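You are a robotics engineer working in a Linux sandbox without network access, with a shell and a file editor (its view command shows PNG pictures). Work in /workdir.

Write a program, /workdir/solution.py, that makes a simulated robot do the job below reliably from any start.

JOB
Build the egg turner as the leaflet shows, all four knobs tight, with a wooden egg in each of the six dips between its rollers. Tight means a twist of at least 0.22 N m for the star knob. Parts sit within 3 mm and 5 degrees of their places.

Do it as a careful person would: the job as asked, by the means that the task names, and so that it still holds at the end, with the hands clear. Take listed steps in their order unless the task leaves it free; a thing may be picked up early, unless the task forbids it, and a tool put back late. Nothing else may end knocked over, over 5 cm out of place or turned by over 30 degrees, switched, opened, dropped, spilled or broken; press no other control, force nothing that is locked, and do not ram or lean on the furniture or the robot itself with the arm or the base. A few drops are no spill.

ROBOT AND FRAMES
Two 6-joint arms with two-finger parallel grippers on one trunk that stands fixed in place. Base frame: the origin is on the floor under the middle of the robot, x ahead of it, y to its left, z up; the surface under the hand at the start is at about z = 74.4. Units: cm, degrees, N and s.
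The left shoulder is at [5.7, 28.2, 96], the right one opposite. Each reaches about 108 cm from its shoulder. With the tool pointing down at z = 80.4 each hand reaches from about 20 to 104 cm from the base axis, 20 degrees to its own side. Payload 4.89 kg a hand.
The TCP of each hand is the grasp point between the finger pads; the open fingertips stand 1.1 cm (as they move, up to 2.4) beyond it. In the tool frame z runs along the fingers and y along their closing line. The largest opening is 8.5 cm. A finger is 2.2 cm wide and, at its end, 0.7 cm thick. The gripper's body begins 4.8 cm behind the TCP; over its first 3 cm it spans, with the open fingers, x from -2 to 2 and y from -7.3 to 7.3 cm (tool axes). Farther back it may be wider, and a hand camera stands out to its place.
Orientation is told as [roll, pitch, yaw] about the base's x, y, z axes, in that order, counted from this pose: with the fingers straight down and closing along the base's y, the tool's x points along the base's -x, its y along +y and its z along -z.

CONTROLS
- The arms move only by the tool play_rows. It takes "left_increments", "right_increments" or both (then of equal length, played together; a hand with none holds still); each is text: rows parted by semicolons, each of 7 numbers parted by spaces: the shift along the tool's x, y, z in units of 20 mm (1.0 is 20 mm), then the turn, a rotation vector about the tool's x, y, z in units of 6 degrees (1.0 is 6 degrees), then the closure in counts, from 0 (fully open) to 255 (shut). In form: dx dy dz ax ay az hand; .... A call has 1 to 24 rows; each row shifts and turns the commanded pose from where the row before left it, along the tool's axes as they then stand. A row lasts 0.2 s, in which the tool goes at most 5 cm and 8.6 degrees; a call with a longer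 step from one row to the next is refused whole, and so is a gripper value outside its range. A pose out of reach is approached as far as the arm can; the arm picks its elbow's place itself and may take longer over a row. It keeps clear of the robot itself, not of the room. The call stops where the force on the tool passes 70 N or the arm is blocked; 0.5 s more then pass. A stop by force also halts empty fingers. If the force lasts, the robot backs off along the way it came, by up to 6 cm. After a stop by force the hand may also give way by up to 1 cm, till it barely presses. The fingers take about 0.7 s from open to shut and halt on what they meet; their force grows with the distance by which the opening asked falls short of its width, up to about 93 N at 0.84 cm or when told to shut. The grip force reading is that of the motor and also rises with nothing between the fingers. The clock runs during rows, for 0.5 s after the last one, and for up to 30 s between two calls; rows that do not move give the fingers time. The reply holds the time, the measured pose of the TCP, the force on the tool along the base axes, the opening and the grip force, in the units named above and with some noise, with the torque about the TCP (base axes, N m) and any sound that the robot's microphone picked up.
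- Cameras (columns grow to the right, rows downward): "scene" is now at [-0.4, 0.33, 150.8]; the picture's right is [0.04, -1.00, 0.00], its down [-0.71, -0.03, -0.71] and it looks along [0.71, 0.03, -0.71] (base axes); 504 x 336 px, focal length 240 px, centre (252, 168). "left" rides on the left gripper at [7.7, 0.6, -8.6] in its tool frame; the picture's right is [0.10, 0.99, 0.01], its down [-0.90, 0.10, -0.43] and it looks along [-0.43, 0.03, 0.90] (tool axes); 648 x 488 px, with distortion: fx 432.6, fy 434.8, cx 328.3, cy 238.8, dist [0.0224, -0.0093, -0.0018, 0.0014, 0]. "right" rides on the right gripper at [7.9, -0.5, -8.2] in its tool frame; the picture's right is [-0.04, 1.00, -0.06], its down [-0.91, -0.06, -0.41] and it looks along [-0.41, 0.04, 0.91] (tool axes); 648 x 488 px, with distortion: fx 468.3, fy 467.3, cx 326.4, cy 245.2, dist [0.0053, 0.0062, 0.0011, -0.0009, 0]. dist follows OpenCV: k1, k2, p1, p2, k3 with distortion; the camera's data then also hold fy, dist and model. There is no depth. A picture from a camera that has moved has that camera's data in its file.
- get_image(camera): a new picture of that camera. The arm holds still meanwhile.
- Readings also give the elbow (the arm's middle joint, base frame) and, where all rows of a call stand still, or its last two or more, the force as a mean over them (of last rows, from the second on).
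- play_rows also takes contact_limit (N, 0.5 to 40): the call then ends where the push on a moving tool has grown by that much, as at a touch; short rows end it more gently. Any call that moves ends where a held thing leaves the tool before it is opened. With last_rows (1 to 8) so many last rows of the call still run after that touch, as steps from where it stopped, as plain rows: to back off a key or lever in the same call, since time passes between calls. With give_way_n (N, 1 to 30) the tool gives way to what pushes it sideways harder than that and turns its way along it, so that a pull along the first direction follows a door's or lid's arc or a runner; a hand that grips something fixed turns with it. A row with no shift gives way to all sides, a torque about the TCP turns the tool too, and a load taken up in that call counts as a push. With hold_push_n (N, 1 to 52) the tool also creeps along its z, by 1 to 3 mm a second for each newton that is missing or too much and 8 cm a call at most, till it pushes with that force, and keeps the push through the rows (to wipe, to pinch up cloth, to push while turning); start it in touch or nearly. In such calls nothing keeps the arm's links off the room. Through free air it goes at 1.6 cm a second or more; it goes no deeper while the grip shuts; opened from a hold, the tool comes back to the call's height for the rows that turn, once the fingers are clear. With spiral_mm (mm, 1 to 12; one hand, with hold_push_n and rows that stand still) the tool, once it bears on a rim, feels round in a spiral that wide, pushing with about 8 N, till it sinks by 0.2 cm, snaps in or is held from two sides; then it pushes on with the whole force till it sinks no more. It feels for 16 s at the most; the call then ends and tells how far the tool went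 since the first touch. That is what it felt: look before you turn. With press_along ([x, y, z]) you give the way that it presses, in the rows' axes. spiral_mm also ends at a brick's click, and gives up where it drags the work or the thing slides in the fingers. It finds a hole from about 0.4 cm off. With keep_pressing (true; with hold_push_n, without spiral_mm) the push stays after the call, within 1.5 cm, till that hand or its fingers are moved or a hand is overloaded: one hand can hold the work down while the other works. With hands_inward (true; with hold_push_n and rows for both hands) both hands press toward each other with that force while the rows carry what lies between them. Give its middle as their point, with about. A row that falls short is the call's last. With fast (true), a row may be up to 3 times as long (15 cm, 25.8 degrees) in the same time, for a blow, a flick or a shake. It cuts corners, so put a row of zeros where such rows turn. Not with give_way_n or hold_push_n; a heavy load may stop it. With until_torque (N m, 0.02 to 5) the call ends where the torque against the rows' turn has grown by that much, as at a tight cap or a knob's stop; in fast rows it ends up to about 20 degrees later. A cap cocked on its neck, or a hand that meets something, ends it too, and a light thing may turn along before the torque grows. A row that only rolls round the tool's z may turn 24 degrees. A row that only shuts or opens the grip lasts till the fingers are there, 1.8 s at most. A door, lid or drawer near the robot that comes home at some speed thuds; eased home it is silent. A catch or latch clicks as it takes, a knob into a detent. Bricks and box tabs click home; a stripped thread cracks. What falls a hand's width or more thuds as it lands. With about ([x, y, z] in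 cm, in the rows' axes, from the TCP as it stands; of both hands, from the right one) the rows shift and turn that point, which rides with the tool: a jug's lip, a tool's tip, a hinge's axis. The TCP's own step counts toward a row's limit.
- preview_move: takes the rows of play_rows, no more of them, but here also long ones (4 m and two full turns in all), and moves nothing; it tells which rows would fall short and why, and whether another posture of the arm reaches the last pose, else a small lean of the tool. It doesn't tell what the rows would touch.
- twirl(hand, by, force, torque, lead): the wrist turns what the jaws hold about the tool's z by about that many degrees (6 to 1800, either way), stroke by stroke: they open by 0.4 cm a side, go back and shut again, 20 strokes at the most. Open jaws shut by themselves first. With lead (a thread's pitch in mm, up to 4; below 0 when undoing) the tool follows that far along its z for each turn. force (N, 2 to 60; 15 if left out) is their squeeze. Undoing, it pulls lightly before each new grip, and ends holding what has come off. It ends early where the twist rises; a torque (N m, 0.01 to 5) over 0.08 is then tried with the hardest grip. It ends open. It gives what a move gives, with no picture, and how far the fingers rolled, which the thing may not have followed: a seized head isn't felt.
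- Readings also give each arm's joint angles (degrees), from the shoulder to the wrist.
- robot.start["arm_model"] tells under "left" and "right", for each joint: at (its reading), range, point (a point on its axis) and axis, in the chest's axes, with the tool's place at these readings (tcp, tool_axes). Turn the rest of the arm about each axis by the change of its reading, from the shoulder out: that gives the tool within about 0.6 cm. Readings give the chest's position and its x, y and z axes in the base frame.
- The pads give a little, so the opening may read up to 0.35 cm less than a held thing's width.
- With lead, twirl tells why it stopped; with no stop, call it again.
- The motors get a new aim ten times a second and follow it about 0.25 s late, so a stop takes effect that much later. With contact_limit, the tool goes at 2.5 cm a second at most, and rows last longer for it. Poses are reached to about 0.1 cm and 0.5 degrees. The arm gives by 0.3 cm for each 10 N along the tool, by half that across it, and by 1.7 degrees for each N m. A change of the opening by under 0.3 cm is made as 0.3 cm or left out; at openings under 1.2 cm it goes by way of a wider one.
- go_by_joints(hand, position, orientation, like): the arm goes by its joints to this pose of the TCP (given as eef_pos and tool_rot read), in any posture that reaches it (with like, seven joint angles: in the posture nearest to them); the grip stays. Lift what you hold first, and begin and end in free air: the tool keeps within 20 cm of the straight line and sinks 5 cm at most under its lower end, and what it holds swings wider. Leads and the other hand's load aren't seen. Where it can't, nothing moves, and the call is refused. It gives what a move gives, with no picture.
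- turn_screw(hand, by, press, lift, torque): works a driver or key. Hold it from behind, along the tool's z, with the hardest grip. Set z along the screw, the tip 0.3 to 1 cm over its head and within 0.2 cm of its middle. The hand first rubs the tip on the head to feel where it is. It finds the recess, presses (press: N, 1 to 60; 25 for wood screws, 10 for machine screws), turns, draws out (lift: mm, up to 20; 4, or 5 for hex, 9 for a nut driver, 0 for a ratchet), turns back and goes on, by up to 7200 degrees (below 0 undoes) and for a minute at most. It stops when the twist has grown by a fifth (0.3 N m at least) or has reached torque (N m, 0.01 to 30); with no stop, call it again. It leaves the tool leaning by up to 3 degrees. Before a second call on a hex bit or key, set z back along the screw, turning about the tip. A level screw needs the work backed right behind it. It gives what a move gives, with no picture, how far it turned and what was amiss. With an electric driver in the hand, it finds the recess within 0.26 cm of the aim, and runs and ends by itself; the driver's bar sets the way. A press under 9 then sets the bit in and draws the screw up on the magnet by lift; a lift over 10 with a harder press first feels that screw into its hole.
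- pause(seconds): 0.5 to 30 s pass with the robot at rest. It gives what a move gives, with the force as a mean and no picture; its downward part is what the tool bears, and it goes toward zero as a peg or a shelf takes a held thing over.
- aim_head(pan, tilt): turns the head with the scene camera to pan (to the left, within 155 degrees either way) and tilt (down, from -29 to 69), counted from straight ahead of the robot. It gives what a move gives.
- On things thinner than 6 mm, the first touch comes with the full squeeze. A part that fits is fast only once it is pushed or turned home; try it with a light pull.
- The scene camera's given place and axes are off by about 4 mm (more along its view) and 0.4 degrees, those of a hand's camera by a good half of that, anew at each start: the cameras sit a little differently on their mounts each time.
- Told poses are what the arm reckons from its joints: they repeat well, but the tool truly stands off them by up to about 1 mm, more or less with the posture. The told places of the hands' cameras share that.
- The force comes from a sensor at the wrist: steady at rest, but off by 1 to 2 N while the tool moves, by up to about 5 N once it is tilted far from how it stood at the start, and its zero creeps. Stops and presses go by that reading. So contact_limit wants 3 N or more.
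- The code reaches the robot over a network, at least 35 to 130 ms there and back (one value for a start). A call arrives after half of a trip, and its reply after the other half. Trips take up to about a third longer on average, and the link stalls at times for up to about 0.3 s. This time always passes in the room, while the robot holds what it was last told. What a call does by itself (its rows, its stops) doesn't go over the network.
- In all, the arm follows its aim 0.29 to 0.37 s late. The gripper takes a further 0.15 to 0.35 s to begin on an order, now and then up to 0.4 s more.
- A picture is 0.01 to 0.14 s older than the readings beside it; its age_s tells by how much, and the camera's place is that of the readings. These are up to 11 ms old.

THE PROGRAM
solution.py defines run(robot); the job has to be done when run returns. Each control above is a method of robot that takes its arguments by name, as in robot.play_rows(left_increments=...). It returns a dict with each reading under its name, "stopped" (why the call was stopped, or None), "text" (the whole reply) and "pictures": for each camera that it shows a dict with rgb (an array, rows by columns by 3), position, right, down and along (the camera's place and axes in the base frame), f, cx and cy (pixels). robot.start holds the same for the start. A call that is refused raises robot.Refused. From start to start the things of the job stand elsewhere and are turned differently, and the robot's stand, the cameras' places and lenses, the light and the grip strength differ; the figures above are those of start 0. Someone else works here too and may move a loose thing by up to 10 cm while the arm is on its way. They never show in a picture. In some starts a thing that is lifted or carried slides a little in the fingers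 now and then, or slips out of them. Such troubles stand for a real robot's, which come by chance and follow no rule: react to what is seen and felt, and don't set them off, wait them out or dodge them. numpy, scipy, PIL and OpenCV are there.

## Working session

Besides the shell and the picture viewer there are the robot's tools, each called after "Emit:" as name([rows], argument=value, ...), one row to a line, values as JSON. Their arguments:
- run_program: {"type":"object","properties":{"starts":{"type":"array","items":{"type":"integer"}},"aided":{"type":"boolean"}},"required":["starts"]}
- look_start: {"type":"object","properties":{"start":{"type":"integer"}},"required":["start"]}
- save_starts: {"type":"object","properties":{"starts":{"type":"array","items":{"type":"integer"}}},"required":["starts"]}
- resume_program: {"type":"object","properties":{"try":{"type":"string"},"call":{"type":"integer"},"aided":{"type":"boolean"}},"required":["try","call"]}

Start 0 reads:
clock: 0.0
left_eef_pos: [70.17, 27.04, 100.85]
left_tool_rot: [0.0, -0.1, 0.0]
left_ft_force: [0.0, 0.0, 0.0]
left_ft_torque: [0.0, 0.0, 0.0]
left_grip_width: 8.52
left_grasp_force: 0.1
left_joint angles: [1.4, 23.0, 0.0, 81.9, 105.0, 90.0, 1.4]
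left_elbow: [22.6, 40.88, 135.1]
right_eef_pos: [60.44, -25.54, 108.04]
right_tool_rot: [0.0, 0.0, 0.0]
right_ft_force: [0.0, 0.0, 0.0]
right_ft_torque: [0.0, 0.0, 0.0]
right_grip_width: 8.52
right_grasp_force: 0.1
right_joint angles: [3.2, 8.8, 0.0, 89.7, 98.4, 90.0, 3.2]
right_elbow: [12.39, -40.91, 138.0]
chest position: [-0.03, 0.01, 96.01]
chest axes: [[1.0, -0.0001, 0.0], [0.0001, 1.0, 0.0], [0.0, 0.0, 1.0]]
head pan, tilt: [2.3, 45.1]
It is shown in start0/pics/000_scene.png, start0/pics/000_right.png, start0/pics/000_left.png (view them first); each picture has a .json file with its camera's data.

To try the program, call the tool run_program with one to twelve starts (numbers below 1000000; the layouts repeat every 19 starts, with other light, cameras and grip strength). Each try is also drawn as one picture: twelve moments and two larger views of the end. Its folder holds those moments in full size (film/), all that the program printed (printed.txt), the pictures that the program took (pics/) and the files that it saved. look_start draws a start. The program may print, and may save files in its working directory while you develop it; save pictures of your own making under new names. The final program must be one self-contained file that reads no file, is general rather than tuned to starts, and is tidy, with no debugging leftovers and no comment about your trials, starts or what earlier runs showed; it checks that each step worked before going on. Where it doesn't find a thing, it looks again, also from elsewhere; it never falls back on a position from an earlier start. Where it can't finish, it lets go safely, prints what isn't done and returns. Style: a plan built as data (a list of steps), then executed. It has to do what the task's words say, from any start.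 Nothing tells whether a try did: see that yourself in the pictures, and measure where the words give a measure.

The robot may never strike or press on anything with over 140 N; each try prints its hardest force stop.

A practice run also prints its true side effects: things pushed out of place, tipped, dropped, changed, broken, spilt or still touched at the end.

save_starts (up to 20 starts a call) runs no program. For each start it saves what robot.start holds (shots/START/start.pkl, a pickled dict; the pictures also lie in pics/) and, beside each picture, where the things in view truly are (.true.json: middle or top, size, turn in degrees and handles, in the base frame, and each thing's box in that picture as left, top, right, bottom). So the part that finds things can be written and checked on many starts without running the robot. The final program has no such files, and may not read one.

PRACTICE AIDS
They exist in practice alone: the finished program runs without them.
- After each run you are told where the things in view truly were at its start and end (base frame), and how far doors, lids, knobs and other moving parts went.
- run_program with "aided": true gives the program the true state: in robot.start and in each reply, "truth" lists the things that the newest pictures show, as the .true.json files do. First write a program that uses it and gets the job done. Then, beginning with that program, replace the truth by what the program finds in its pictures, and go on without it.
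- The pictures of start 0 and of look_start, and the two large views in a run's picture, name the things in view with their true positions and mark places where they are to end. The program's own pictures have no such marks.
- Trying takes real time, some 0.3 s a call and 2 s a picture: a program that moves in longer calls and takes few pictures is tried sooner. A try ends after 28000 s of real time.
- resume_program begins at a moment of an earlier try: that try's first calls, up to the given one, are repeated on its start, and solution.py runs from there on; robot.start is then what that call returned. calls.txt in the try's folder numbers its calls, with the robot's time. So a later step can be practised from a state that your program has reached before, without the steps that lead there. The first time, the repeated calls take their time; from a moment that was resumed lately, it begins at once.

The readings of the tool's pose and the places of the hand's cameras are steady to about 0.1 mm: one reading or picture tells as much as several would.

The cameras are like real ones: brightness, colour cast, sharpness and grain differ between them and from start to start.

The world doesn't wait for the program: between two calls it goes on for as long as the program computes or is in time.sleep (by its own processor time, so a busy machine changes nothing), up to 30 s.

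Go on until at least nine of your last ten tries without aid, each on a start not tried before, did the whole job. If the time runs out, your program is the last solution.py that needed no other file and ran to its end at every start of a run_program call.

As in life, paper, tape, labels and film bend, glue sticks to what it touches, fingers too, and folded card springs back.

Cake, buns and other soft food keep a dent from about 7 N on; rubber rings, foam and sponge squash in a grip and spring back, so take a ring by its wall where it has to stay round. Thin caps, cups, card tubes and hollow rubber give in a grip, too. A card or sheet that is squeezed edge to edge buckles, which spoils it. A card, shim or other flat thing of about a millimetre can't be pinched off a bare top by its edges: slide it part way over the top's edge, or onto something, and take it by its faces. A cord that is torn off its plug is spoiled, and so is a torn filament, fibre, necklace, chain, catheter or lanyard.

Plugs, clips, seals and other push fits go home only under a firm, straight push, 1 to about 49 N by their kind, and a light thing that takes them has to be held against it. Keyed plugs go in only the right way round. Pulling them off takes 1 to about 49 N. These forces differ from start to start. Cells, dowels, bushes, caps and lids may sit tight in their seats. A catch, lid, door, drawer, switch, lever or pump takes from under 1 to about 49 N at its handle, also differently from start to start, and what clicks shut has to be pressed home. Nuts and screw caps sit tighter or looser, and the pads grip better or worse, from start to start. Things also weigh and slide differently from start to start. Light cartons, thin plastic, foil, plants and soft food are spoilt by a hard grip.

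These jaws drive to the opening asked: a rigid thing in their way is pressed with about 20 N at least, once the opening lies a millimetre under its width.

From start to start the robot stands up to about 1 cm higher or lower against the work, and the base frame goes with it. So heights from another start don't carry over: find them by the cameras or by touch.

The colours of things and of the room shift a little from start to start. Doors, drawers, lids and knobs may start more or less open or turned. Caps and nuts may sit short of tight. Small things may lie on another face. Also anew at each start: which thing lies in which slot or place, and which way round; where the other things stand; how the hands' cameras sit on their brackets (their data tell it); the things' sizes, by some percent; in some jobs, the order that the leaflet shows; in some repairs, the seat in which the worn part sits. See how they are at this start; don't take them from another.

```bash
cd /workdir; ls -laR . | head -50; cat start0/pics/*.json
```

```text
.:
total 16
drwxr-xr-x  4 agent agent 4096 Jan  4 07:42 .
drwxr-xr-x 22 root  root  4096 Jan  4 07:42 ..
drwxr-xr-x  2 agent agent 4096 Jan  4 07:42 pics
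drwxr-xr-x  3 agent agent 4096 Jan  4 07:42 start0

./pics:
total 8
drwxr-xr-x 2 agent agent 4096 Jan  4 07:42 .
drwxr-xr-x 4 agent agent 4096 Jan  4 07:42 ..

./start0:
total 12
drwxr-xr-x 3 agent agent 4096 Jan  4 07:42 .
drwxr-xr-x 4 agent agent 4096 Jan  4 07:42 ..
drwxr-xr-x 2 agent agent 4096 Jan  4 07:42 pics

./start0/pics:
total 1016
drwxr-xr-x 2 agent agent   4096 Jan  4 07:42 .
drwxr-xr-x 3 agent agent   4096 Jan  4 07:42 ..
-rw-r--r-- 1 agent agent    273 Jan  1  1970 000_left.json
-rw-r--r-- 1 agent agent 361781 Jan  1  1970 000_left.png
-rw-r--r-- 1 agent agent    273 Jan  1  1970 000_right.json
-rw-r--r-- 1 agent agent 362046 Jan  1  1970 000_right.png
-rw-r--r-- 1 agent agent    193 Jan  1  1970 000_scene.json
-rw-r--r-- 1 agent agent 290549 Jan  1  1970 000_scene.png
{"position": [62.43, 27.68, 109.41], "right": [-0.0992, 0.995, -0.015], "down": [0.8958, 0.0959, 0.434], "along": [0.4332, 0.0296, -0.9008], "f": 432.6, "cx": 328.3, "cy": 238.8, "fy": 434.8, "dist": [0.0224, -0.0093, -0.0018, 0.0014, 0], "model": "radial", "age_s": 0.032}{"position": [52.56, -25.96, 116.27], "right": [0.035, 0.9977, 0.0587], "down": [0.9094, -0.0561, 0.4122], "along": [0.4146, 0.039, -0.9092], "f": 468.3, "cx": 326.4, "cy": 245.2, "fy": 467.3, "dist": [0.0053, 0.0062, 0.0011, -0.0009, 0], "model": "radial", "age_s": 0.025}{"position": [-0.4, 0.33, 150.8], "right": [0.0404, -0.9992, 0.0], "down": [-0.7079, -0.0287, -0.7057], "along": [0.7051, 0.0285, -0.7085], "f": 239.7, "cx": 252.0, "cy": 168.0, "age_s": 0.052}
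```

View /workdir/start0/pics/000_scene.png

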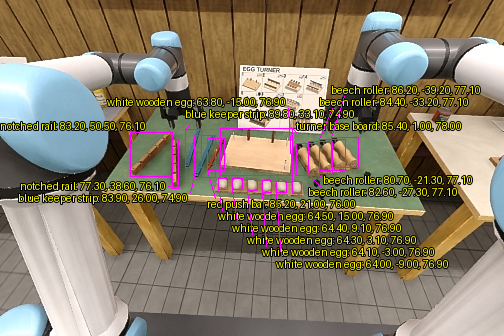

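View /workdir/start0/pics/000_right.png

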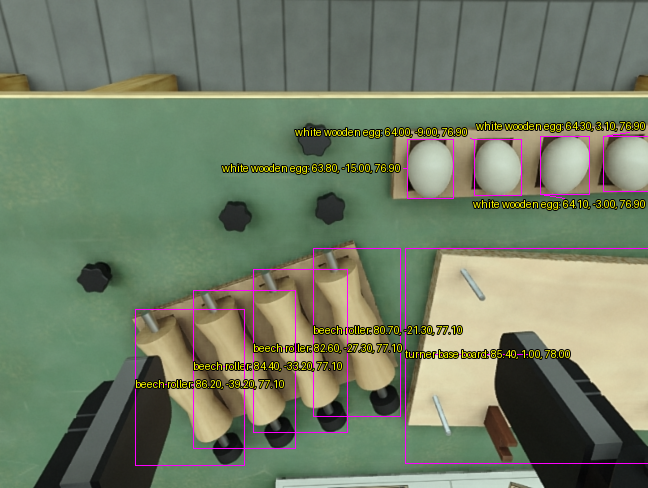

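View /workdir/start0/pics/000_left.png

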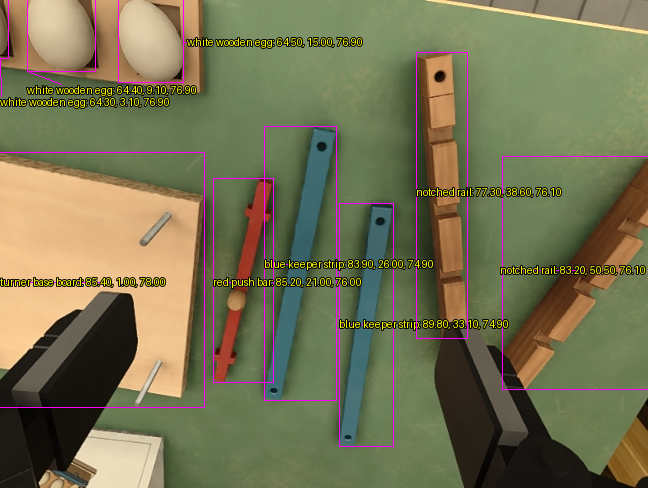

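Emit:
save_starts(starts=[0,1,2,3,4,5,6,7,8,9,10,11,12,13,14,15,16,17,18])

```text
shots/0: start.pkl, pics/000_scene.true.json, pics/000_right.true.json, pics/000_left.true.json
shots/1: start.pkl, pics/000_scene.true.json, pics/000_right.true.json, pics/000_left.true.json
shots/2: start.pkl, pics/000_scene.true.json, pics/000_right.true.json, pics/000_left.true.json
shots/3: start.pkl, pics/000_scene.true.json, pics/000_right.true.json, pics/000_left.true.json
shots/4: start.pkl, pics/000_scene.true.json, pics/000_right.true.json, pics/000_left.true.json
shots/5: start.pkl, pics/000_scene.true.json, pics/000_right.true.json, pics/000_left.true.json
shots/6: start.pkl, pics/000_scene.true.json, pics/000_right.true.json, pics/000_left.true.json
shots/7: start.pkl, pics/000_scene.true.json, pics/000_right.true.json, pics/000_left.true.json
shots/8: start.pkl, pics/000_scene.true.json, pics/000_right.true.json, pics/000_left.true.json
shots/9: start.pkl, pics/000_scene.true.json, pics/000_right.true.json, pics/000_left.true.json
shots/10: start.pkl, pics/000_scene.true.json, pics/000_right.true.json, pics/000_left.true.json
shots/11: start.pkl, pics/000_scene.true.json, pics/000_right.true.json, pics/000_left.true.json
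shots/12: start.pkl, pics/000_scene.true.json, pics/000_right.true.json, pics/000_left.true.json
shots/13: start.pkl, pics/000_scene.true.json, pics/000_right.true.json, pics/000_left.true.json
shots/14: start.pkl, pics/000_scene.true.json, pics/000_right.true.json, pics/000_left.true.json
shots/15: start.pkl, pics/000_scene.true.json, pics/000_right.true.json, pics/000_left.true.json
shots/16: start.pkl, pics/000_scene.true.json, pics/000_right.true.json, pics/000_left.true.json
shots/17: start.pkl, pics/000_scene.true.json, pics/000_right.true.json, pics/000_left.true.json
shots/18: start.pkl, pics/000_scene.true.json, pics/000_right.true.json, pics/000_left.true.json
```

Emit:
look_start(start=1)

```text
clock: 0.0
left_eef_pos: [57.37, 21.94, 101.31]
left_tool_rot: [0.0, 0.0, 0.0]
left_ft_force: [0.0, 0.0, 0.0]
left_ft_torque: [0.0, 0.0, 0.0]
left_grip_width: 8.52
left_grasp_force: 0.0
left_joint angles: [7.3, 8.6, 0.0, 100.1, 108.7, 90.0, 7.3]
left_elbow: [12.19, 40.49, 138.01]
right_eef_pos: [51.72, -21.6, 102.16]
right_tool_rot: [0.0, 0.0, 0.0]
right_ft_force: [0.0, 0.0, 0.0]
right_ft_torque: [0.0, 0.0, 0.0]
right_grip_width: 8.52
right_grasp_force: 0.0
right_joint angles: [8.5, 1.3, 0.0, 106.7, 108.0, 90.0, 8.5]
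right_elbow: [6.9, -41.21, 138.49]
chest position: [-0.0, -0.03, 96.01]
chest axes: [[1.0, 0.0, 0.0], [0.0, 1.0, 0.0], [0.0, 0.0, 1.0]]
head pan, tilt: [8.4, 47.2]
pictures: runs/002_start1/pics/000_scene.png, runs/002_start1/pics/000_right.png, runs/002_start1/pics/000_left.png
```

```bash
cd /workdir; ls shots/0 shots/0/pics; python3 -c "
import json
d=json.load(open('shots/0/pics/000_scene.true.json'))
print(type(d))
for x in (d if isinstance(d,list) else d.items()): print(x)
"; python3 -c "
import pickle
d=pickle.load(open('shots/0/start.pkl','rb'))
for k,v in d.items():
    if k=='pictures':
        for c,p in v.items(): print(c,{a:(b if a!='rgb' else b.shape) for a,b in p.items()})
    else: print(k,':',v)
"; nproc; free -g; python3 -c "import cv2,scipy,numpy,sys;print(cv2.__version__,scipy.__version__,numpy.__version__,sys.version)"; pip list 2>/dev/null
```

```text
shots/0:
pics
start.pkl

shots/0/pics:
000_left.json
000_left.png
000_left.true.json
000_right.json
000_right.png
000_right.true.json
000_scene.json
000_scene.png
000_scene.true.json
<class 'dict'>
('time_s', 0.0)
('things', [{'name': 'turner base board', 'centre': [85.4, 1.0, 78.0], 'size': [31.1, 22.1, 7.2], 'yaw': -97.0, 'tilt': 0, 'foot_top_z': [74.4, 81.6], 'box': [220, 128, 292, 175]}, {'name': 'notched rail', 'centre': [83.2, 50.5, 76.1], 'size': [28.7, 1.7, 3.5], 'yaw': -17.0, 'tilt': 0, 'foot_top_z': [74.4, 77.9], 'box': [130, 132, 172, 176]}, {'name': 'blue keeper strip', 'centre': [89.8, 33.1, 74.9], 'size': [28.7, 1.7, 1.1], 'yaw': 1.0, 'tilt': 0, 'foot_top_z': [74.4, 75.5], 'box': [185, 129, 201, 167]}, {'name': 'notched rail', 'centre': [77.3, 38.6, 76.1], 'size': [28.7, 1.7, 3.5], 'yaw': 16.0, 'tilt': 0, 'foot_top_z': [74.4, 77.9], 'box': [172, 139, 178, 188]}, {'name': 'blue keeper strip',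 'centre': [83.9, 26.0, 74.9], 'size': [28.7, 1.7, 1.1], 'yaw': -6.0, 'tilt': 0, 'foot_top_z': [74.4, 75.5], 'box': [194, 135, 215, 177]}, {'name': 'red push bar', 'centre': [85.2, 21.0, 76.0], 'size': [22.3, 2.1, 3.1], 'yaw': -10.0, 'tilt': 0, 'foot_top_z': [74.4, 77.5], 'box': [207, 138, 224, 170]}, {'name': 'beech roller', 'centre': [80.7, -21.3, 77.1], 'size': [4.2, 20.2, 4.2], 'yaw': -73.0, 'tilt': 0, 'foot_top_z': [75.0, 79.2], 'box': [296, 143, 319, 175]}, {'name': 'beech roller', 'centre': [82.6, -27.3, 77.1], 'size': [4.2, 20.2, 4.2], 'yaw': -73.0, 'tilt': 0, 'foot_top_z': [75.0, 79.2], 'box': [308, 141, 332, 173]}, {'name': 'beech roller', 'centre': [84.4, -33.2, 77.1], 'size': [4.2, 20.2, 4.2], 'yaw': -73.0, 'tilt': 0, 'foot_top_z': [75.0, 79.2], 'box': [319, 139, 345, 170]}, {'name': 'beech roller', 'centre': [86.2, -39.2, 77.1], 'size': [4.2, 20.2, 4.2], 'yaw': -73.0, 'tilt': 0, 'foot_top_z': [75.0, 79.2], 'box': [331, 137, 358, 167]}, {'name': 'white wooden egg', 'centre': [64.5, 15.0, 76.9], 'size': [3.8, 5.1, 3.8], 'yaw': 110.0, 'tilt': 4, 'foot_top_z': [74.8, 78.9], 'box': [218, 178, 227, 189]}, {'name': 'white wooden egg', 'centre': [64.4, 9.1, 76.9], 'size': [3.8, 5.1, 3.8], 'yaw': 89.0, 'tilt': 4, 'foot_top_z': [74.8, 78.9], 'box': [232, 178, 242, 189]}, {'name': 'white wooden egg', 'centre': [64.3, 3.1, 76.9], 'size': [3.8, 5.1, 3.8], 'yaw': -66.0, 'tilt': 3, 'foot_top_z': [74.8, 78.9], 'box': [247, 179, 257, 190]}, {'name': 'white wooden egg', 'centre': [64.1, -3.0, 76.9], 'size': [3.8, 5.1, 3.8], 'yaw': -96.0, 'tilt': 4, 'foot_top_z': [74.8, 78.9], 'box': [262, 180, 271, 192]}, {'name': 'white wooden egg', 'centre': [64.0, -9.0, 76.9], 'size': [3.8, 5.1, 3.8], 'yaw': 109.0, 'tilt': 4, 'foot_top_z': [74.8, 78.9], 'box': [276, 181, 286, 192]}, {'name':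 'white wooden egg', 'centre': [63.8, -15.0, 76.9], 'size': [3.8, 5.1, 3.8], 'yaw': -88.0, 'tilt': 4, 'foot_top_z': [74.8, 78.9], 'box': [292, 181, 301, 193]}])
stopped : None
text : clock: 0.0
left_eef_pos: [70.17, 27.04, 100.85]
left_tool_rot: [0.0, -0.1, 0.0]
left_ft_force: [0.0, 0.0, 0.0]
left_ft_torque: [0.0, 0.0, 0.0]
left_grip_width: 8.52
left_grasp_force: 0.1
left_joint angles: [1.4, 23.0, 0.0, 81.9, 105.0, 90.0, 1.4]
left_elbow: [22.6, 40.88, 135.1]
right_eef_pos: [60.44, -25.54, 108.04]
right_tool_rot: [0.0, 0.0, 0.0]
right_ft_force: [0.0, 0.0, 0.0]
right_ft_torque: [0.0, 0.0, 0.0]
right_grip_width: 8.52
right_grasp_force: 0.1
right_joint angles: [3.2, 8.8, 0.0, 89.7, 98.4, 90.0, 3.2]
right_elbow: [12.39, -40.91, 138.0]
chest position: [-0.03, 0.01, 96.01]
chest axes: [[1.0, -0.0001, 0.0], [0.0001, 1.0, 0.0], [0.0, 0.0, 1.0]]
head pan, tilt: [2.3, 45.1]
clock : 0.0
left_eef_pos : [70.17, 27.04, 100.85]
left_tool_rot : [0.0, -0.1, 0.0]
left_ft_force : [0.0, 0.0, 0.0]
left_ft_torque : [0.0, 0.0, 0.0]
left_grip_width : 8.52
left_grasp_force : 0.1
left_joint angles : [1.4, 23.0, 0.0, 81.9, 105.0, 90.0, 1.4]
left_elbow : [22.6, 40.88, 135.1]
right_eef_pos : [60.44, -25.54, 108.04]
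right_tool_rot : [0.0, 0.0, 0.0]
right_ft_force : [0.0, 0.0, 0.0]
right_ft_torque : [0.0, 0.0, 0.0]
right_grip_width : 8.52
right_grasp_force : 0.1
right_joint angles : [3.2, 8.8, 0.0, 89.7, 98.4, 90.0, 3.2]
right_elbow : [12.39, -40.91, 138.0]
chest position : [-0.03, 0.01, 96.01]
chest axes : [[1.0, -0.0001, 0.0], [0.0001, 1.0, 0.0], [0.0, 0.0, 1.0]]
head pan, tilt : [2.3, 45.1]
scene {'position': array([ -0.4 ,   0.33, 150.8 ]), 'right': array([ 0.0404, -0.9992,  0.    ]), 'down': array([-0.7079, -0.0287, -0.7057]), 'along': array([ 0.7051,  0.0285, -0.7085]), 'f': 239.7, 'cx': 252.0, 'cy': 168.0, 'age_s': 0.052, 'rgb': (336, 504, 3)}
right {'position': array([ 52.56, -25.96, 116.27]), 'right': array([0.035 , 0.9977, 0.0587]), 'down': array([ 0.9094, -0.0561,  0.4122]), 'along': array([ 0.4146,  0.039 , -0.9092]), 'f': 468.3, 'cx': 326.4, 'cy': 245.2, 'fy': 467.3, 'dist': array([ 0.0053,  0.0062,  0.0011, -0.0009,  0.    ]), 'model': 'radial', 'age_s': 0.025, 'rgb': (488, 648, 3)}
left {'position': array([ 62.43,  27.68, 109.41]), 'right': array([-0.0992,  0.995 , -0.015 ]), 'down': array([0.8958, 0.0959, 0.434 ]), 'along': array([ 0.4332,  0.0296, -0.9008]), 'f': 432.6, 'cx': 328.3, 'cy': 238.8, 'fy': 434.8, 'dist': array([ 0.0224, -0.0093, -0.0018,  0.0014,  0.    ]), 'model': 'radial', 'age_s': 0.032, 'rgb': (488, 648, 3)}
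arm_model : {'left': {'at': [1.39, 22.98, 0.0, 81.91, 104.95, 90.0, 1.38], 'range': [[-170.0, 170.0], [-95.0, 112.0], [0.0, 0.0], [2.0, 164.0], [-66.0, 273.0], [-170.0, 170.0], [-175.0, 175.0]], 'point': [[6.0, 42.0, 0.0], [5.67, 28.2, 0.0], [5.67, 28.2, 0.0], [22.57, 40.9, 39.13], [60.45, 39.98, 29.05], [60.14, 27.28, 29.05], [70.15, 27.04, 19.06]], 'axis': [[0.0, 0.0, -1.0], [0.0242, 0.9997, 0.0], [0.0, 0.0, 0.0], [0.0242, 0.9997, 0.0], [-0.0242, -0.9997, 0.0], [0.9997, -0.0242, 0.001], [-0.001, 0.0001, 1.0]], 'slides': [False, False, False, False, False, False, False], 'tcp': [70.16, 27.04, 4.86], 'tool_axes': [[-1.0, 0.0001, -0.001], [0.0001, 1.0, -0.0001], [0.001, -0.0001, -1.0]]}, 'right': {'at': [3.2, 8.79, 0.0, 89.67, 98.45, 90.0, 3.18], 'range': [[-170.0, 170.0], [-95.0, 112.0], [0.0, 0.0], [2.0, 164.0], [-66.0, 273.0], [-170.0, 170.0], [-175.0, 175.0]], 'point': [[6.0, -42.0, 0.0], [5.23, -28.22, 0.0], [5.23, -28.22, 0.0], [12.44, -40.94, 42.0], [51.16, -38.78, 36.24], [50.45, -26.1, 36.24], [60.43, -25.54, 26.24]], 'axis': [[0.0, 0.0, 1.0], [-0.0558, 0.9984, 0.0], [0.0, 0.0, 0.0], [-0.0558, 0.9984, 0.0], [0.0558, -0.9984, 0.0], [-0.9984, -0.0558, 0.0001], [-0.0001, 0.0, -1.0]], 'slides': [False, False, False, False, False, False, False], 'tcp': [60.43, -25.54, 12.03], 'tool_axes': [[-1.0, -0.0003, 0.0001], [-0.0003, 1.0, 0.0], [-0.0001, 0.0, -1.0]]}}
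2
               total        used        free      shared  buff/cache   available
Mem:               3           0           3           0           0           3
Swap:              0           0           0
4.12.0 1.16.1 2.3.5 3.13.15 (main, Aug  5 2026, 12:25:43) [GCC 15.3.0]
```

View /workdir/runs/002_start1/pics/000_scene.png

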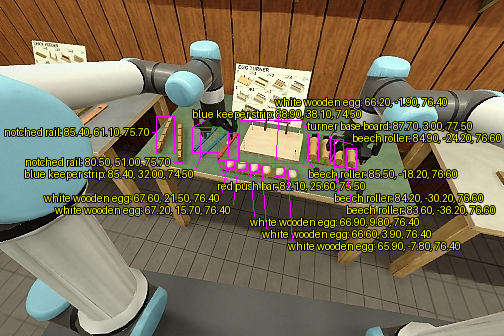

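```bash
cd /workdir; mkdir -p tmp; cat > tmp/mont.py <<'E'
import pickle,cv2,numpy as np,json
ims=[]
for s in range(19):
    d=pickle.load(open(f'shots/{s}/start.pkl','rb'))
    im=d['pictures']['scene']['rgb'][40:240,90:420]
    im=cv2.resize(im,None,fx=2,fy=2,interpolation=cv2.INTER_CUBIC)[:,:,::-1].copy()
    cv2.putText(im,str(s),(5,25),0,0.9,(0,255,255),2)
    ims.append(im)
    t=json.load(open(f'shots/{s}/pics/000_scene.true.json'))['things']
    print('---',s,d['left_eef_pos'],d['right_eef_pos'],d['head pan, tilt'])
    for x in t:
        if 'egg' in x['name']: continue
        print('   ',x['name'],x['centre'],x['size'],x['yaw'],x['tilt'],x['foot_top_z'],[k for k in x if k not in('name','centre','size','yaw','tilt','foot_top_z','box')])
ims.append(ims[0]*0)
for k in range(0,20,6):
    sub=ims[k:k+6]
    while len(sub)<6: sub.append(ims[0]*0)
    cv2.imwrite(f'tmp/m{k//6}.png',np.vstack([np.hstack(sub[i:i+2]) for i in (0,2,4)]))
E
python3 tmp/mont.py
```

```text
--- 0 [70.17, 27.04, 100.85] [60.44, -25.54, 108.04] [2.3, 45.1]
    turner base board [85.4, 1.0, 78.0] [31.1, 22.1, 7.2] -97.0 0 [74.4, 81.6] []
    notched rail [83.2, 50.5, 76.1] [28.7, 1.7, 3.5] -17.0 0 [74.4, 77.9] []
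    blue keeper strip [89.8, 33.1, 74.9] [28.7, 1.7, 1.1] 1.0 0 [74.4, 75.5] []
    notched rail [77.3, 38.6, 76.1] [28.7, 1.7, 3.5] 16.0 0 [74.4, 77.9] []
    blue keeper strip [83.9, 26.0, 74.9] [28.7, 1.7, 1.1] -6.0 0 [74.4, 75.5] []
    red push bar [85.2, 21.0, 76.0] [22.3, 2.1, 3.1] -10.0 0 [74.4, 77.5] []
    beech roller [80.7, -21.3, 77.1] [4.2, 20.2, 4.2] -73.0 0 [75.0, 79.2] []
    beech roller [82.6, -27.3, 77.1] [4.2, 20.2, 4.2] -73.0 0 [75.0, 79.2] []
    beech roller [84.4, -33.2, 77.1] [4.2, 20.2, 4.2] -73.0 0 [75.0, 79.2] []
    beech roller [86.2, -39.2, 77.1] [4.2, 20.2, 4.2] -73.0 0 [75.0, 79.2] []
--- 1 [57.37, 21.94, 101.31] [51.72, -21.6, 102.16] [8.4, 47.2]
    turner base board [87.7, 3.0, 77.5] [30.3, 21.6, 7.0] -97.0 0 [74.0, 81.0] []
    notched rail [85.4, 61.1, 75.7] [28.0, 1.7, 3.4] 9.0 0 [74.0, 77.4] []
    blue keeper strip [88.9, 38.1, 74.5] [28.0, 1.7, 1.0] -17.0 0 [74.0, 75.0] []
    notched rail [80.5, 51.0, 75.7] [28.0, 1.7, 3.4] 20.0 0 [74.0, 77.4] []
    blue keeper strip [85.4, 32.0, 74.5] [28.0, 1.7, 1.0] -21.0 0 [74.0, 75.0] []
    red push bar [82.1, 25.6, 75.5] [21.8, 2.1, 3.0] -16.0 0 [74.0, 77.0] []
    beech roller [85.5, -18.2, 76.6] [4.1, 19.7, 4.1] -96.0 0 [74.6, 78.6] []
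    beech roller [84.9, -24.2, 76.6] [4.1, 19.7, 4.1] -96.0 0 [74.6, 78.6] []
    beech roller [84.2, -30.2, 76.6] [4.1, 19.7, 4.1] -96.0 0 [74.6, 78.6] []
    beech roller [83.6, -36.2, 76.6] [4.1, 19.7, 4.1] -96.0 0 [74.6, 78.6] []
--- 2 [57.67, 29.64, 107.27] [65.36, -23.78, 108.44] [8.6, 45.8]
    turner base board [86.2, 7.9, 77.9] [33.5, 23.9, 7.7] 97.0 0 [74.0, 81.7] []
    notched rail [78.5, 57.3, 75.9] [31.0, 1.9, 3.8] -2.0 0 [74.0, 77.8] []
    blue keeper strip [86.7, 42.5, 74.6] [31.0, 1.9, 1.2] 7.0 0 [74.0, 75.2] []
    notched rail [77.8, 47.0, 75.9] [31.0, 1.9, 3.8] 9.0 0 [74.0, 77.8] []
    blue keeper strip [76.5, 34.7, 74.6] [31.0, 1.9, 1.2] 5.0 0 [74.0, 75.2] []
    red push bar [84.0, 29.3, 75.7] [24.1, 2.3, 3.3] 8.0 0 [74.0, 77.3] []
    beech roller [89.9, -17.9, 76.9] [4.5, 21.8, 4.5] -74.0 0 [74.6, 79.1] []
    beech roller [91.7, -24.4, 76.9] [4.5, 21.8, 4.5] -75.0 0 [74.6, 79.1] []
    beech roller [93.5, -30.8, 76.9] [4.5, 21.8, 4.5] -74.0 0 [74.6, 79.1] []
    beech roller [95.3, -37.3, 76.9] [4.5, 21.8, 4.5] -74.0 0 [74.6, 79.1] []
--- 3 [61.97, 22.21, 106.42] [63.78, -21.55, 109.33] [6.4, 44.5]
    turner base board [85.2, 6.9, 77.6] [34.6, 24.6, 8.0] 97.0 0 [73.6, 81.6] []
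    notched rail [90.6, 48.6, 75.5] [32.0, 1.9, 3.9] 174.0 0 [73.6, 77.5] []
    blue keeper strip [84.1, 40.4, 74.2] [32.0, 1.9, 1.2] 6.0 0 [73.6, 74.8] []
    notched rail [83.8, 58.9, 75.5] [32.0, 1.9, 3.9] 179.0 0 [73.6, 77.5] []
    blue keeper strip [80.1, 35.8, 74.2] [32.0, 1.9, 1.2] 7.0 0 [73.6, 74.8] []
    red push bar [85.0, 27.3, 75.3] [24.9, 2.4, 3.5] 5.0 0 [73.6, 77.0] []
    beech roller [89.1, -17.9, 76.6] [4.7, 22.5, 4.7] -102.0 0 [74.2, 78.9] []
    beech roller [87.7, -24.7, 76.6] [4.7, 22.5, 4.7] -102.0 0 [74.2, 78.9] []
    beech roller [86.3, -31.4, 76.6] [4.7, 22.5, 4.7] -102.0 0 [74.2, 78.9] []
    beech roller [84.9, -38.2, 76.6] [4.7, 22.5, 4.7] -102.0 0 [74.2, 78.9] []
--- 4 [62.73, 34.92, 99.65] [52.41, -19.94, 101.83] [1.8, 38.7]
    turner base board [86.7, 13.0, 77.5] [33.3, 23.7, 7.7] -88.0 0 [73.7, 81.4] []
    notched rail [80.4, 59.2, 75.6] [30.8, 1.9, 3.7] -13.0 0 [73.7, 77.4] []
    blue keeper strip [76.3, 45.1, 74.3] [30.8, 1.9, 1.1] 8.0 0 [73.7, 74.8] []
    notched rail [78.4, 49.6, 75.6] [30.8, 1.9, 3.7] 10.0 0 [73.7, 77.4] []
    blue keeper strip [74.5, 37.3, 74.3] [30.8, 1.9, 1.1] 13.0 0 [73.7, 74.8] []
    red push bar [83.4, 32.9, 75.3] [23.9, 2.3, 3.3] 0.0 0 [73.7, 77.0] []
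    beech roller [89.9, -13.8, 76.5] [4.5, 21.6, 4.5] -81.0 0 [74.3, 78.8] []
    beech roller [90.9, -20.4, 76.5] [4.5, 21.6, 4.5] -81.0 0 [74.3, 78.8] []
    beech roller [92.0, -27.0, 76.5] [4.5, 21.6, 4.5] -81.0 0 [74.3, 78.8] []
    beech roller [93.0, -33.6, 76.5] [4.5, 21.6, 4.5] -81.0 0 [74.3, 78.8] []
--- 5 [58.67, 27.89, 101.6] [66.79, -27.55, 100.9] [3.7, 44.0]
    turner base board [88.2, 1.5, 78.6] [32.1, 22.9, 7.4] -87.0 0 [74.9, 82.4] []
    notched rail [86.0, 55.9, 76.7] [29.7, 1.8, 3.6] -30.0 0 [74.9, 78.5] []
    blue keeper strip [80.6, 34.5, 75.5] [29.7, 1.8, 1.1] 8.0 0 [74.9, 76.0] []
    notched rail [86.7, 40.4, 76.7] [29.7, 1.8, 3.6] 5.0 0 [74.9, 78.5] []
    blue keeper strip [75.6, 28.9, 75.5] [29.7, 1.8, 1.1] 3.0 0 [74.9, 76.0] []
    red push bar [88.0, 25.1, 76.5] [23.1, 2.2, 3.2] -160.0 0 [74.9, 78.1] []
    beech roller [93.1, -23.1, 77.7] [4.3, 20.9, 4.3] -88.0 0 [75.5, 79.9] []
    beech roller [93.3, -29.6, 77.7] [4.3, 20.9, 4.3] -88.0 0 [75.5, 79.9] []
    beech roller [93.5, -36.0, 77.7] [4.3, 20.9, 4.3] -88.0 0 [75.5, 79.9] []
    beech roller [93.7, -42.4, 77.7] [4.3, 20.9, 4.3] -88.0 0 [75.5, 79.9] []
--- 6 [67.78, 32.44, 107.7] [67.79, -33.36, 99.86] [3.5, 43.5]
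    turner base board [86.2, 2.7, 77.7] [33.7, 24.0, 7.8] -93.0 0 [73.8, 81.6] []
    notched rail [79.7, 51.0, 75.7] [31.1, 1.9, 3.8] -150.0 0 [73.8, 77.6] []
    blue keeper strip [74.6, 33.9, 74.4] [31.1, 1.9, 1.2] 9.0 0 [73.8, 75.0] []
    notched rail [78.5, 38.3, 75.7] [31.1, 1.9, 3.8] 8.0 0 [73.8, 77.6] []
    blue keeper strip [77.1, 28.0, 74.4] [31.1, 1.9, 1.2] 0.0 0 [73.8, 75.0] []
    red push bar [86.2, 23.8, 75.5] [24.2, 2.3, 3.4] 2.0 0 [73.8, 77.2] []
    beech roller [87.2, -25.5, 76.7] [4.5, 21.9, 4.5] -58.0 0 [74.5, 79.0] []
    beech roller [90.8, -31.2, 76.7] [4.5, 21.9, 4.5] -58.0 0 [74.5, 79.0] []
    beech roller [94.3, -36.9, 76.7] [4.5, 21.9, 4.5] -58.0 0 [74.5, 79.0] []
    beech roller [97.9, -42.6, 76.7] [4.5, 21.9, 4.5] -58.0 0 [74.5, 79.0] []
--- 7 [61.53, 19.15, 106.53] [61.28, -22.67, 105.46] [0.1, 44.5]
    turner base board [84.5, 3.0, 76.9] [30.4, 21.7, 7.0] 87.0 0 [73.4, 80.4] []
    notched rail [88.4, 52.5, 75.1] [28.1, 1.7, 3.4] -39.0 0 [73.4, 76.8] []
    blue keeper strip [77.0, 34.7, 73.9] [28.1, 1.7, 1.0] 7.0 0 [73.4, 74.4] []
    notched rail [79.2, 41.9, 75.1] [28.1, 1.7, 3.4] -2.0 0 [73.4, 76.8] []
    blue keeper strip [79.4, 28.3, 73.9] [28.1, 1.7, 1.0] 6.0 0 [73.4, 74.4] []
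    red push bar [87.3, 24.0, 74.9] [21.9, 2.1, 3.0] -2.0 0 [73.4, 76.4] []
    beech roller [80.1, -20.3, 76.0] [4.1, 19.8, 4.1] -84.0 0 [73.9, 78.1] []
    beech roller [80.8, -26.3, 76.0] [4.1, 19.8, 4.1] -84.0 0 [73.9, 78.1] []
    beech roller [81.4, -32.4, 76.0] [4.1, 19.8, 4.1] -84.0 0 [73.9, 78.1] []
    beech roller [82.0, -38.4, 76.0] [4.1, 19.8, 4.1] -84.0 0 [73.9, 78.1] []
--- 8 [66.85, 25.82, 102.02] [64.38, -23.58, 104.93] [13.8, 36.0]
    turner base board [84.7, 9.3, 77.9] [33.1, 23.6, 7.7] -92.0 0 [74.1, 81.7] []
    notched rail [82.2, 59.0, 75.9] [30.6, 1.9, 3.7] 156.0 0 [74.1, 77.8] []
    blue keeper strip [80.1, 40.2, 74.6] [30.6, 1.9, 1.1] 9.0 0 [74.1, 75.2] []
    notched rail [85.7, 48.7, 75.9] [30.6, 1.9, 3.7] 172.0 0 [74.1, 77.8] []
    blue keeper strip [81.3, 34.5, 74.6] [30.6, 1.9, 1.1] 3.0 0 [74.1, 75.2] []
    red push bar [79.7, 29.7, 75.7] [23.8, 2.3, 3.3] 5.0 0 [74.1, 77.4] []
    beech roller [85.7, -16.9, 76.9] [4.5, 21.5, 4.5] -89.0 0 [74.7, 79.2] []
    beech roller [85.8, -23.6, 76.9] [4.5, 21.5, 4.5] -89.0 0 [74.7, 79.2] []
    beech roller [85.9, -30.2, 76.9] [4.5, 21.5, 4.5] -89.0 0 [74.7, 79.2] []
    beech roller [86.0, -36.8, 76.9] [4.5, 21.5, 4.5] -89.0 0 [74.7, 79.2] []
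--- 9 [57.52, 27.73, 102.01] [64.35, -20.28, 102.24] [4.9, 43.9]
    turner base board [88.1, 13.0, 77.1] [32.1, 22.9, 7.4] -88.0 0 [73.4, 80.8] []
    notched rail [85.0, 33.4, 75.2] [29.7, 1.8, 3.6] -175.0 0 [73.4, 77.0] []
    blue keeper strip [79.0, 41.9, 73.9] [29.7, 1.8, 1.1] 6.0 0 [73.4, 74.5] []
    notched rail [76.7, 48.0, 75.2] [29.7, 1.8, 3.6] -2.0 0 [73.4, 77.0] []
    blue keeper strip [73.0, 37.4, 73.9] [29.7, 1.8, 1.1] 6.0 0 [73.4, 74.5] []
    red push bar [86.1, 60.1, 75.0] [23.1, 2.2, 3.2] 154.0 0 [73.4, 76.6] []
    beech roller [85.2, -11.7, 76.1] [4.3, 20.9, 4.3] -76.0 0 [74.0, 78.3] []
    beech roller [86.7, -18.0, 76.1] [4.3, 20.9, 4.3] -78.0 0 [74.0, 78.3] []
    beech roller [88.2, -24.2, 76.1] [4.3, 20.9, 4.3] -76.0 0 [74.0, 78.3] []
    beech roller [89.8, -30.4, 76.1] [4.3, 20.9, 4.3] -76.0 0 [74.0, 78.3] []
--- 10 [65.98, 30.46, 107.43] [58.86, -20.61, 107.87] [2.7, 44.2]
    turner base board [90.3, 5.1, 77.4] [29.7, 21.2, 6.9] -88.0 0 [74.0, 80.9] []
    notched rail [98.2, 48.3, 75.7] [27.5, 1.7, 3.3] -4.0 0 [74.0, 77.3] []
    blue keeper strip [83.5, 38.1, 74.5] [27.5, 1.7, 1.0] 1.0 0 [74.0, 75.0] []
    notched rail [87.7, 24.3, 75.7] [27.5, 1.7, 3.3] 0.0 0 [74.0, 77.3] []
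    blue keeper strip [86.0, 31.7, 74.5] [27.5, 1.7, 1.0] -6.0 0 [74.0, 75.0] []
    red push bar [94.4, 43.7, 75.5] [21.4, 2.0, 3.0] -2.0 0 [74.0, 77.0] []
    beech roller [86.0, -15.8, 76.6] [4.0, 19.3, 4.0] -82.0 0 [74.5, 78.6] []
    beech roller [86.8, -21.7, 76.6] [4.0, 19.3, 4.0] -82.0 0 [74.5, 78.6] []
    beech roller [87.6, -27.6, 76.6] [4.0, 19.3, 4.0] -82.0 0 [74.5, 78.6] []
    beech roller [88.4, -33.5, 76.6] [4.0, 19.3, 4.0] -82.0 0 [74.5, 78.6] []
--- 11 [55.77, 24.71, 100.15] [58.32, -31.67, 107.14] [1.8, 37.5]
    turner base board [85.9, 2.1, 76.8] [31.1, 22.2, 7.2] -85.0 0 [73.2, 80.4] []
    notched rail [85.8, 24.0, 75.0] [28.8, 1.8, 3.5] 177.0 0 [73.2, 76.7] []
    blue keeper strip [87.8, 33.7, 73.8] [28.8, 1.8, 1.1] -8.0 0 [73.2, 74.3] []
    notched rail [76.0, 44.7, 75.0] [28.8, 1.8, 3.5] -12.0 0 [73.2, 76.7] []
    blue keeper strip [78.7, 28.3, 73.8] [28.8, 1.8, 1.1] -1.0 0 [73.2, 74.3] []
    red push bar [85.6, 52.8, 74.8] [22.4, 2.1, 3.1] -10.0 0 [73.2, 76.4] []
    beech roller [87.3, -22.6, 75.9] [4.2, 20.2, 4.2] -97.0 0 [73.8, 78.0] []
    beech roller [86.5, -28.8, 75.9] [4.2, 20.2, 4.2] -97.0 0 [73.8, 78.0] []
    beech roller [85.8, -34.9, 75.9] [4.2, 20.2, 4.2] -97.0 0 [73.8, 78.0] []
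    beech roller [85.1, -41.1, 75.9] [4.2, 20.2, 4.2] -97.0 0 [73.8, 78.0] []
--- 12 [61.02, 21.41, 102.37] [65.73, -33.52, 98.28] [3.1, 44.2]
    turner base board [92.4, 1.3, 76.7] [30.6, 21.8, 7.1] -88.0 0 [73.1, 80.2] []
    notched rail [84.5, 49.7, 74.8] [28.3, 1.7, 3.4] 177.0 0 [73.1, 76.6] []
    blue keeper strip [89.8, 33.7, 73.6] [28.3, 1.7, 1.1] 5.0 0 [73.1, 74.2] []
    notched rail [85.1, 41.4, 74.8] [28.3, 1.7, 3.4] 11.0 0 [73.1, 76.6] []
    blue keeper strip [91.2, 28.6, 73.6] [28.3, 1.7, 1.1] 3.0 0 [73.1, 74.2] []
    red push bar [92.1, 20.5, 74.7] [22.0, 2.1, 3.1] 9.0 0 [73.1, 76.2] []
    beech roller [90.4, -25.1, 75.8] [4.1, 19.9, 4.1] -105.0 0 [73.7, 77.8] []
    beech roller [88.8, -31.0, 75.8] [4.1, 19.9, 4.1] -105.0 0 [73.7, 77.8] []
    beech roller [87.3, -37.0, 75.8] [4.1, 19.9, 4.1] -105.0 0 [73.7, 77.8] []
    beech roller [85.7, -42.9, 75.8] [4.1, 19.9, 4.1] -105.0 0 [73.7, 77.8] []
--- 13 [53.03, 18.18, 101.5] [54.26, -24.55, 101.59] [0.1, 43.3]
    turner base board [89.3, 5.1, 77.3] [30.3, 21.6, 7.0] -93.0 0 [73.8, 80.8] []
    notched rail [88.7, 23.4, 75.6] [28.0, 1.7, 3.4] 176.0 0 [73.8, 77.3] []
    blue keeper strip [85.0, 35.1, 74.4] [28.0, 1.7, 1.0] 0.0 0 [73.8, 74.9] []
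    notched rail [86.0, 39.6, 75.6] [28.0, 1.7, 3.4] 2.0 0 [73.9, 77.3] []
    blue keeper strip [87.6, 29.2, 74.4] [28.0, 1.7, 1.0] -9.0 0 [73.8, 74.9] []
    red push bar [106.5, 44.9, 75.4] [21.7, 2.1, 3.0] 3.0 0 [73.8, 76.9] []
    beech roller [91.2, -19.2, 75.9] [4.1, 19.7, 4.1] -87.0 0 [73.9, 77.9] []
    beech roller [91.4, -29.7, 76.5] [4.1, 19.7, 4.1] -88.0 0 [74.4, 78.5] []
    beech roller [91.7, -35.7, 76.5] [4.1, 19.7, 4.1] -88.0 0 [74.4, 78.5] []
    beech roller [91.9, -41.7, 76.5] [4.1, 19.7, 4.1] -88.0 0 [74.4, 78.5] []
--- 14 [67.12, 33.61, 108.24] [66.1, -32.65, 102.31] [9.4, 41.5]
    turner base board [81.2, 3.6, 76.7] [29.7, 21.2, 6.9] 98.0 0 [73.2, 80.1] []
    notched rail [70.6, 44.7, 74.9] [27.5, 1.7, 3.3] 28.0 0 [73.2, 76.6] []
    blue keeper strip [70.6, 37.3, 73.7] [27.5, 1.7, 1.0] 15.0 0 [73.2, 74.2] []
    notched rail [70.5, 57.2, 74.9] [27.5, 1.7, 3.3] -8.0 0 [73.2, 76.6] []
    blue keeper strip [79.0, 31.4, 73.7] [27.5, 1.7, 1.0] 13.0 0 [73.2, 74.2] []
    red push bar [87.3, 28.9, 74.7] [21.3, 2.0, 3.0] 7.0 0 [73.2, 76.2] []
    beech roller [90.3, -20.8, 75.8] [4.0, 19.3, 4.0] -83.0 0 [73.8, 77.8] []
    beech roller [91.1, -26.6, 75.8] [4.0, 19.3, 4.0] -83.0 0 [73.8, 77.8] []
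    beech roller [91.8, -32.5, 75.8] [4.0, 19.3, 4.0] -83.0 0 [73.8, 77.8] []
    beech roller [92.6, -38.4, 75.8] [4.0, 19.3, 4.0] -83.0 0 [73.8, 77.8] []
--- 15 [67.15, 29.96, 104.02] [56.66, -18.18, 104.68] [5.5, 41.9]
    turner base board [94.1, 5.0, 77.4] [30.9, 22.0, 7.1] -85.0 0 [73.8, 81.0] []
    notched rail [93.2, 48.2, 75.6] [28.5, 1.7, 3.5] -16.0 0 [73.8, 77.3] []
    blue keeper strip [79.4, 41.6, 74.3] [28.5, 1.7, 1.1] -13.0 0 [73.8, 74.9] []
    notched rail [82.9, 58.3, 75.6] [28.5, 1.7, 3.5] 175.0 0 [73.8, 77.3] []
    blue keeper strip [89.5, 33.2, 74.3] [28.5, 1.7, 1.1] -9.0 0 [73.8, 74.9] []
    red push bar [90.5, 24.5, 75.4] [22.2, 2.1, 3.1] 1.0 0 [73.8, 76.9] []
    beech roller [93.6, -20.3, 76.5] [4.2, 20.1, 4.2] -86.0 0 [74.4, 78.6] []
    beech roller [94.0, -26.4, 76.5] [4.2, 20.1, 4.2] -86.0 0 [74.4, 78.6] []
    beech roller [94.4, -32.6, 76.5] [4.2, 20.1, 4.2] -86.0 0 [74.4, 78.6] []
    beech roller [94.7, -38.7, 76.5] [4.2, 20.1, 4.2] -86.0 0 [74.4, 78.6] []
--- 16 [57.4, 19.52, 102.89] [63.72, -28.45, 102.09] [4.9, 45.4]
    turner base board [84.5, 5.2, 76.8] [31.8, 22.7, 7.4] -93.0 0 [73.1, 80.4] []
    notched rail [88.4, 50.6, 74.9] [29.5, 1.8, 3.6] -175.0 0 [73.1, 76.7] []
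    blue keeper strip [78.2, 37.4, 73.6] [29.5, 1.8, 1.1] 12.0 0 [73.1, 74.2] []
    notched rail [83.2, 44.8, 74.9] [29.5, 1.8, 3.6] 1.0 0 [73.1, 76.7] []
    blue keeper strip [79.1, 33.1, 73.6] [29.5, 1.8, 1.1] 13.0 0 [73.1, 74.2] []
    red push bar [85.5, 24.7, 74.7] [22.9, 2.2, 3.2] 0.0 0 [73.1, 76.3] []
    beech roller [90.9, -19.2, 75.8] [4.3, 20.7, 4.3] -92.0 0 [73.7, 78.0] []
    beech roller [90.7, -25.6, 75.8] [4.3, 20.7, 4.3] -92.0 0 [73.7, 78.0] []
    beech roller [90.5, -32.0, 75.8] [4.3, 20.7, 4.3] -92.0 0 [73.7, 78.0] []
    beech roller [90.4, -38.3, 75.8] [4.3, 20.7, 4.3] -92.0 0 [73.7, 78.0] []
--- 17 [59.73, 39.74, 104.8] [53.19, -17.75, 110.26] [-1.4, 36.4]
    turner base board [84.9, 4.7, 78.3] [33.3, 23.7, 7.7] -94.0 0 [74.4, 82.1] []
    notched rail [85.5, 45.8, 76.3] [30.8, 1.9, 3.7] 177.0 0 [74.4, 78.2] []
    blue keeper strip [77.6, 42.1, 75.0] [30.8, 1.9, 1.1] -5.0 0 [74.4, 75.6] []
    notched rail [91.4, 55.4, 76.3] [30.8, 1.9, 3.7] -158.0 0 [74.4, 78.2] []
    blue keeper strip [76.3, 33.1, 75.0] [30.8, 1.9, 1.1] -2.0 0 [74.4, 75.6] []
    red push bar [83.1, 26.9, 76.1] [23.9, 2.3, 3.3] 3.0 0 [74.4, 77.8] []
    beech roller [82.9, -18.1, 77.3] [4.5, 21.7, 4.5] -85.0 0 [75.1, 79.6] []
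    beech roller [83.4, -24.8, 77.3] [4.5, 21.7, 4.5] -85.0 0 [75.1, 79.6] []
    beech roller [84.0, -31.4, 77.3] [4.5, 21.7, 4.5] -85.0 0 [75.1, 79.6] []
    beech roller [84.5, -38.0, 77.3] [4.5, 21.7, 4.5] -85.0 0 [75.1, 79.6] []
--- 18 [56.55, 21.12, 98.85] [56.48, -23.99, 108.35] [-2.3, 34.9]
    turner base board [88.9, 4.9, 76.9] [29.6, 21.1, 6.8] -85.0 0 [73.4, 80.3] []
    notched rail [80.1, 39.1, 75.1] [27.4, 1.7, 3.3] -169.0 0 [73.4, 76.8] []
    blue keeper strip [84.4, 34.2, 73.9] [27.4, 1.7, 1.0] 2.0 0 [73.4, 74.5] []
    notched rail [85.9, 23.8, 75.1] [27.4, 1.7, 3.3] 180.0 0 [73.4, 76.8] []
    blue keeper strip [81.4, 28.6, 73.9] [27.4, 1.7, 1.0] 6.0 0 [73.4, 74.5] []
    red push bar [83.4, 53.2, 74.9] [21.3, 2.0, 3.0] -177.0 0 [73.4, 76.4] []
    beech roller [91.5, -22.1, 76.0] [4.0, 19.2, 4.0] -95.0 0 [74.0, 78.0] []
    beech roller [91.1, -28.0, 76.0] [4.0, 19.2, 4.0] -95.0 0 [74.0, 78.0] []
    beech roller [90.6, -33.9, 76.0] [4.0, 19.2, 4.0] -95.0 0 [74.0, 78.0] []
    beech roller [90.1, -39.8, 76.0] [4.0, 19.2, 4.0] -95.0 0 [74.0, 78.0] []
```

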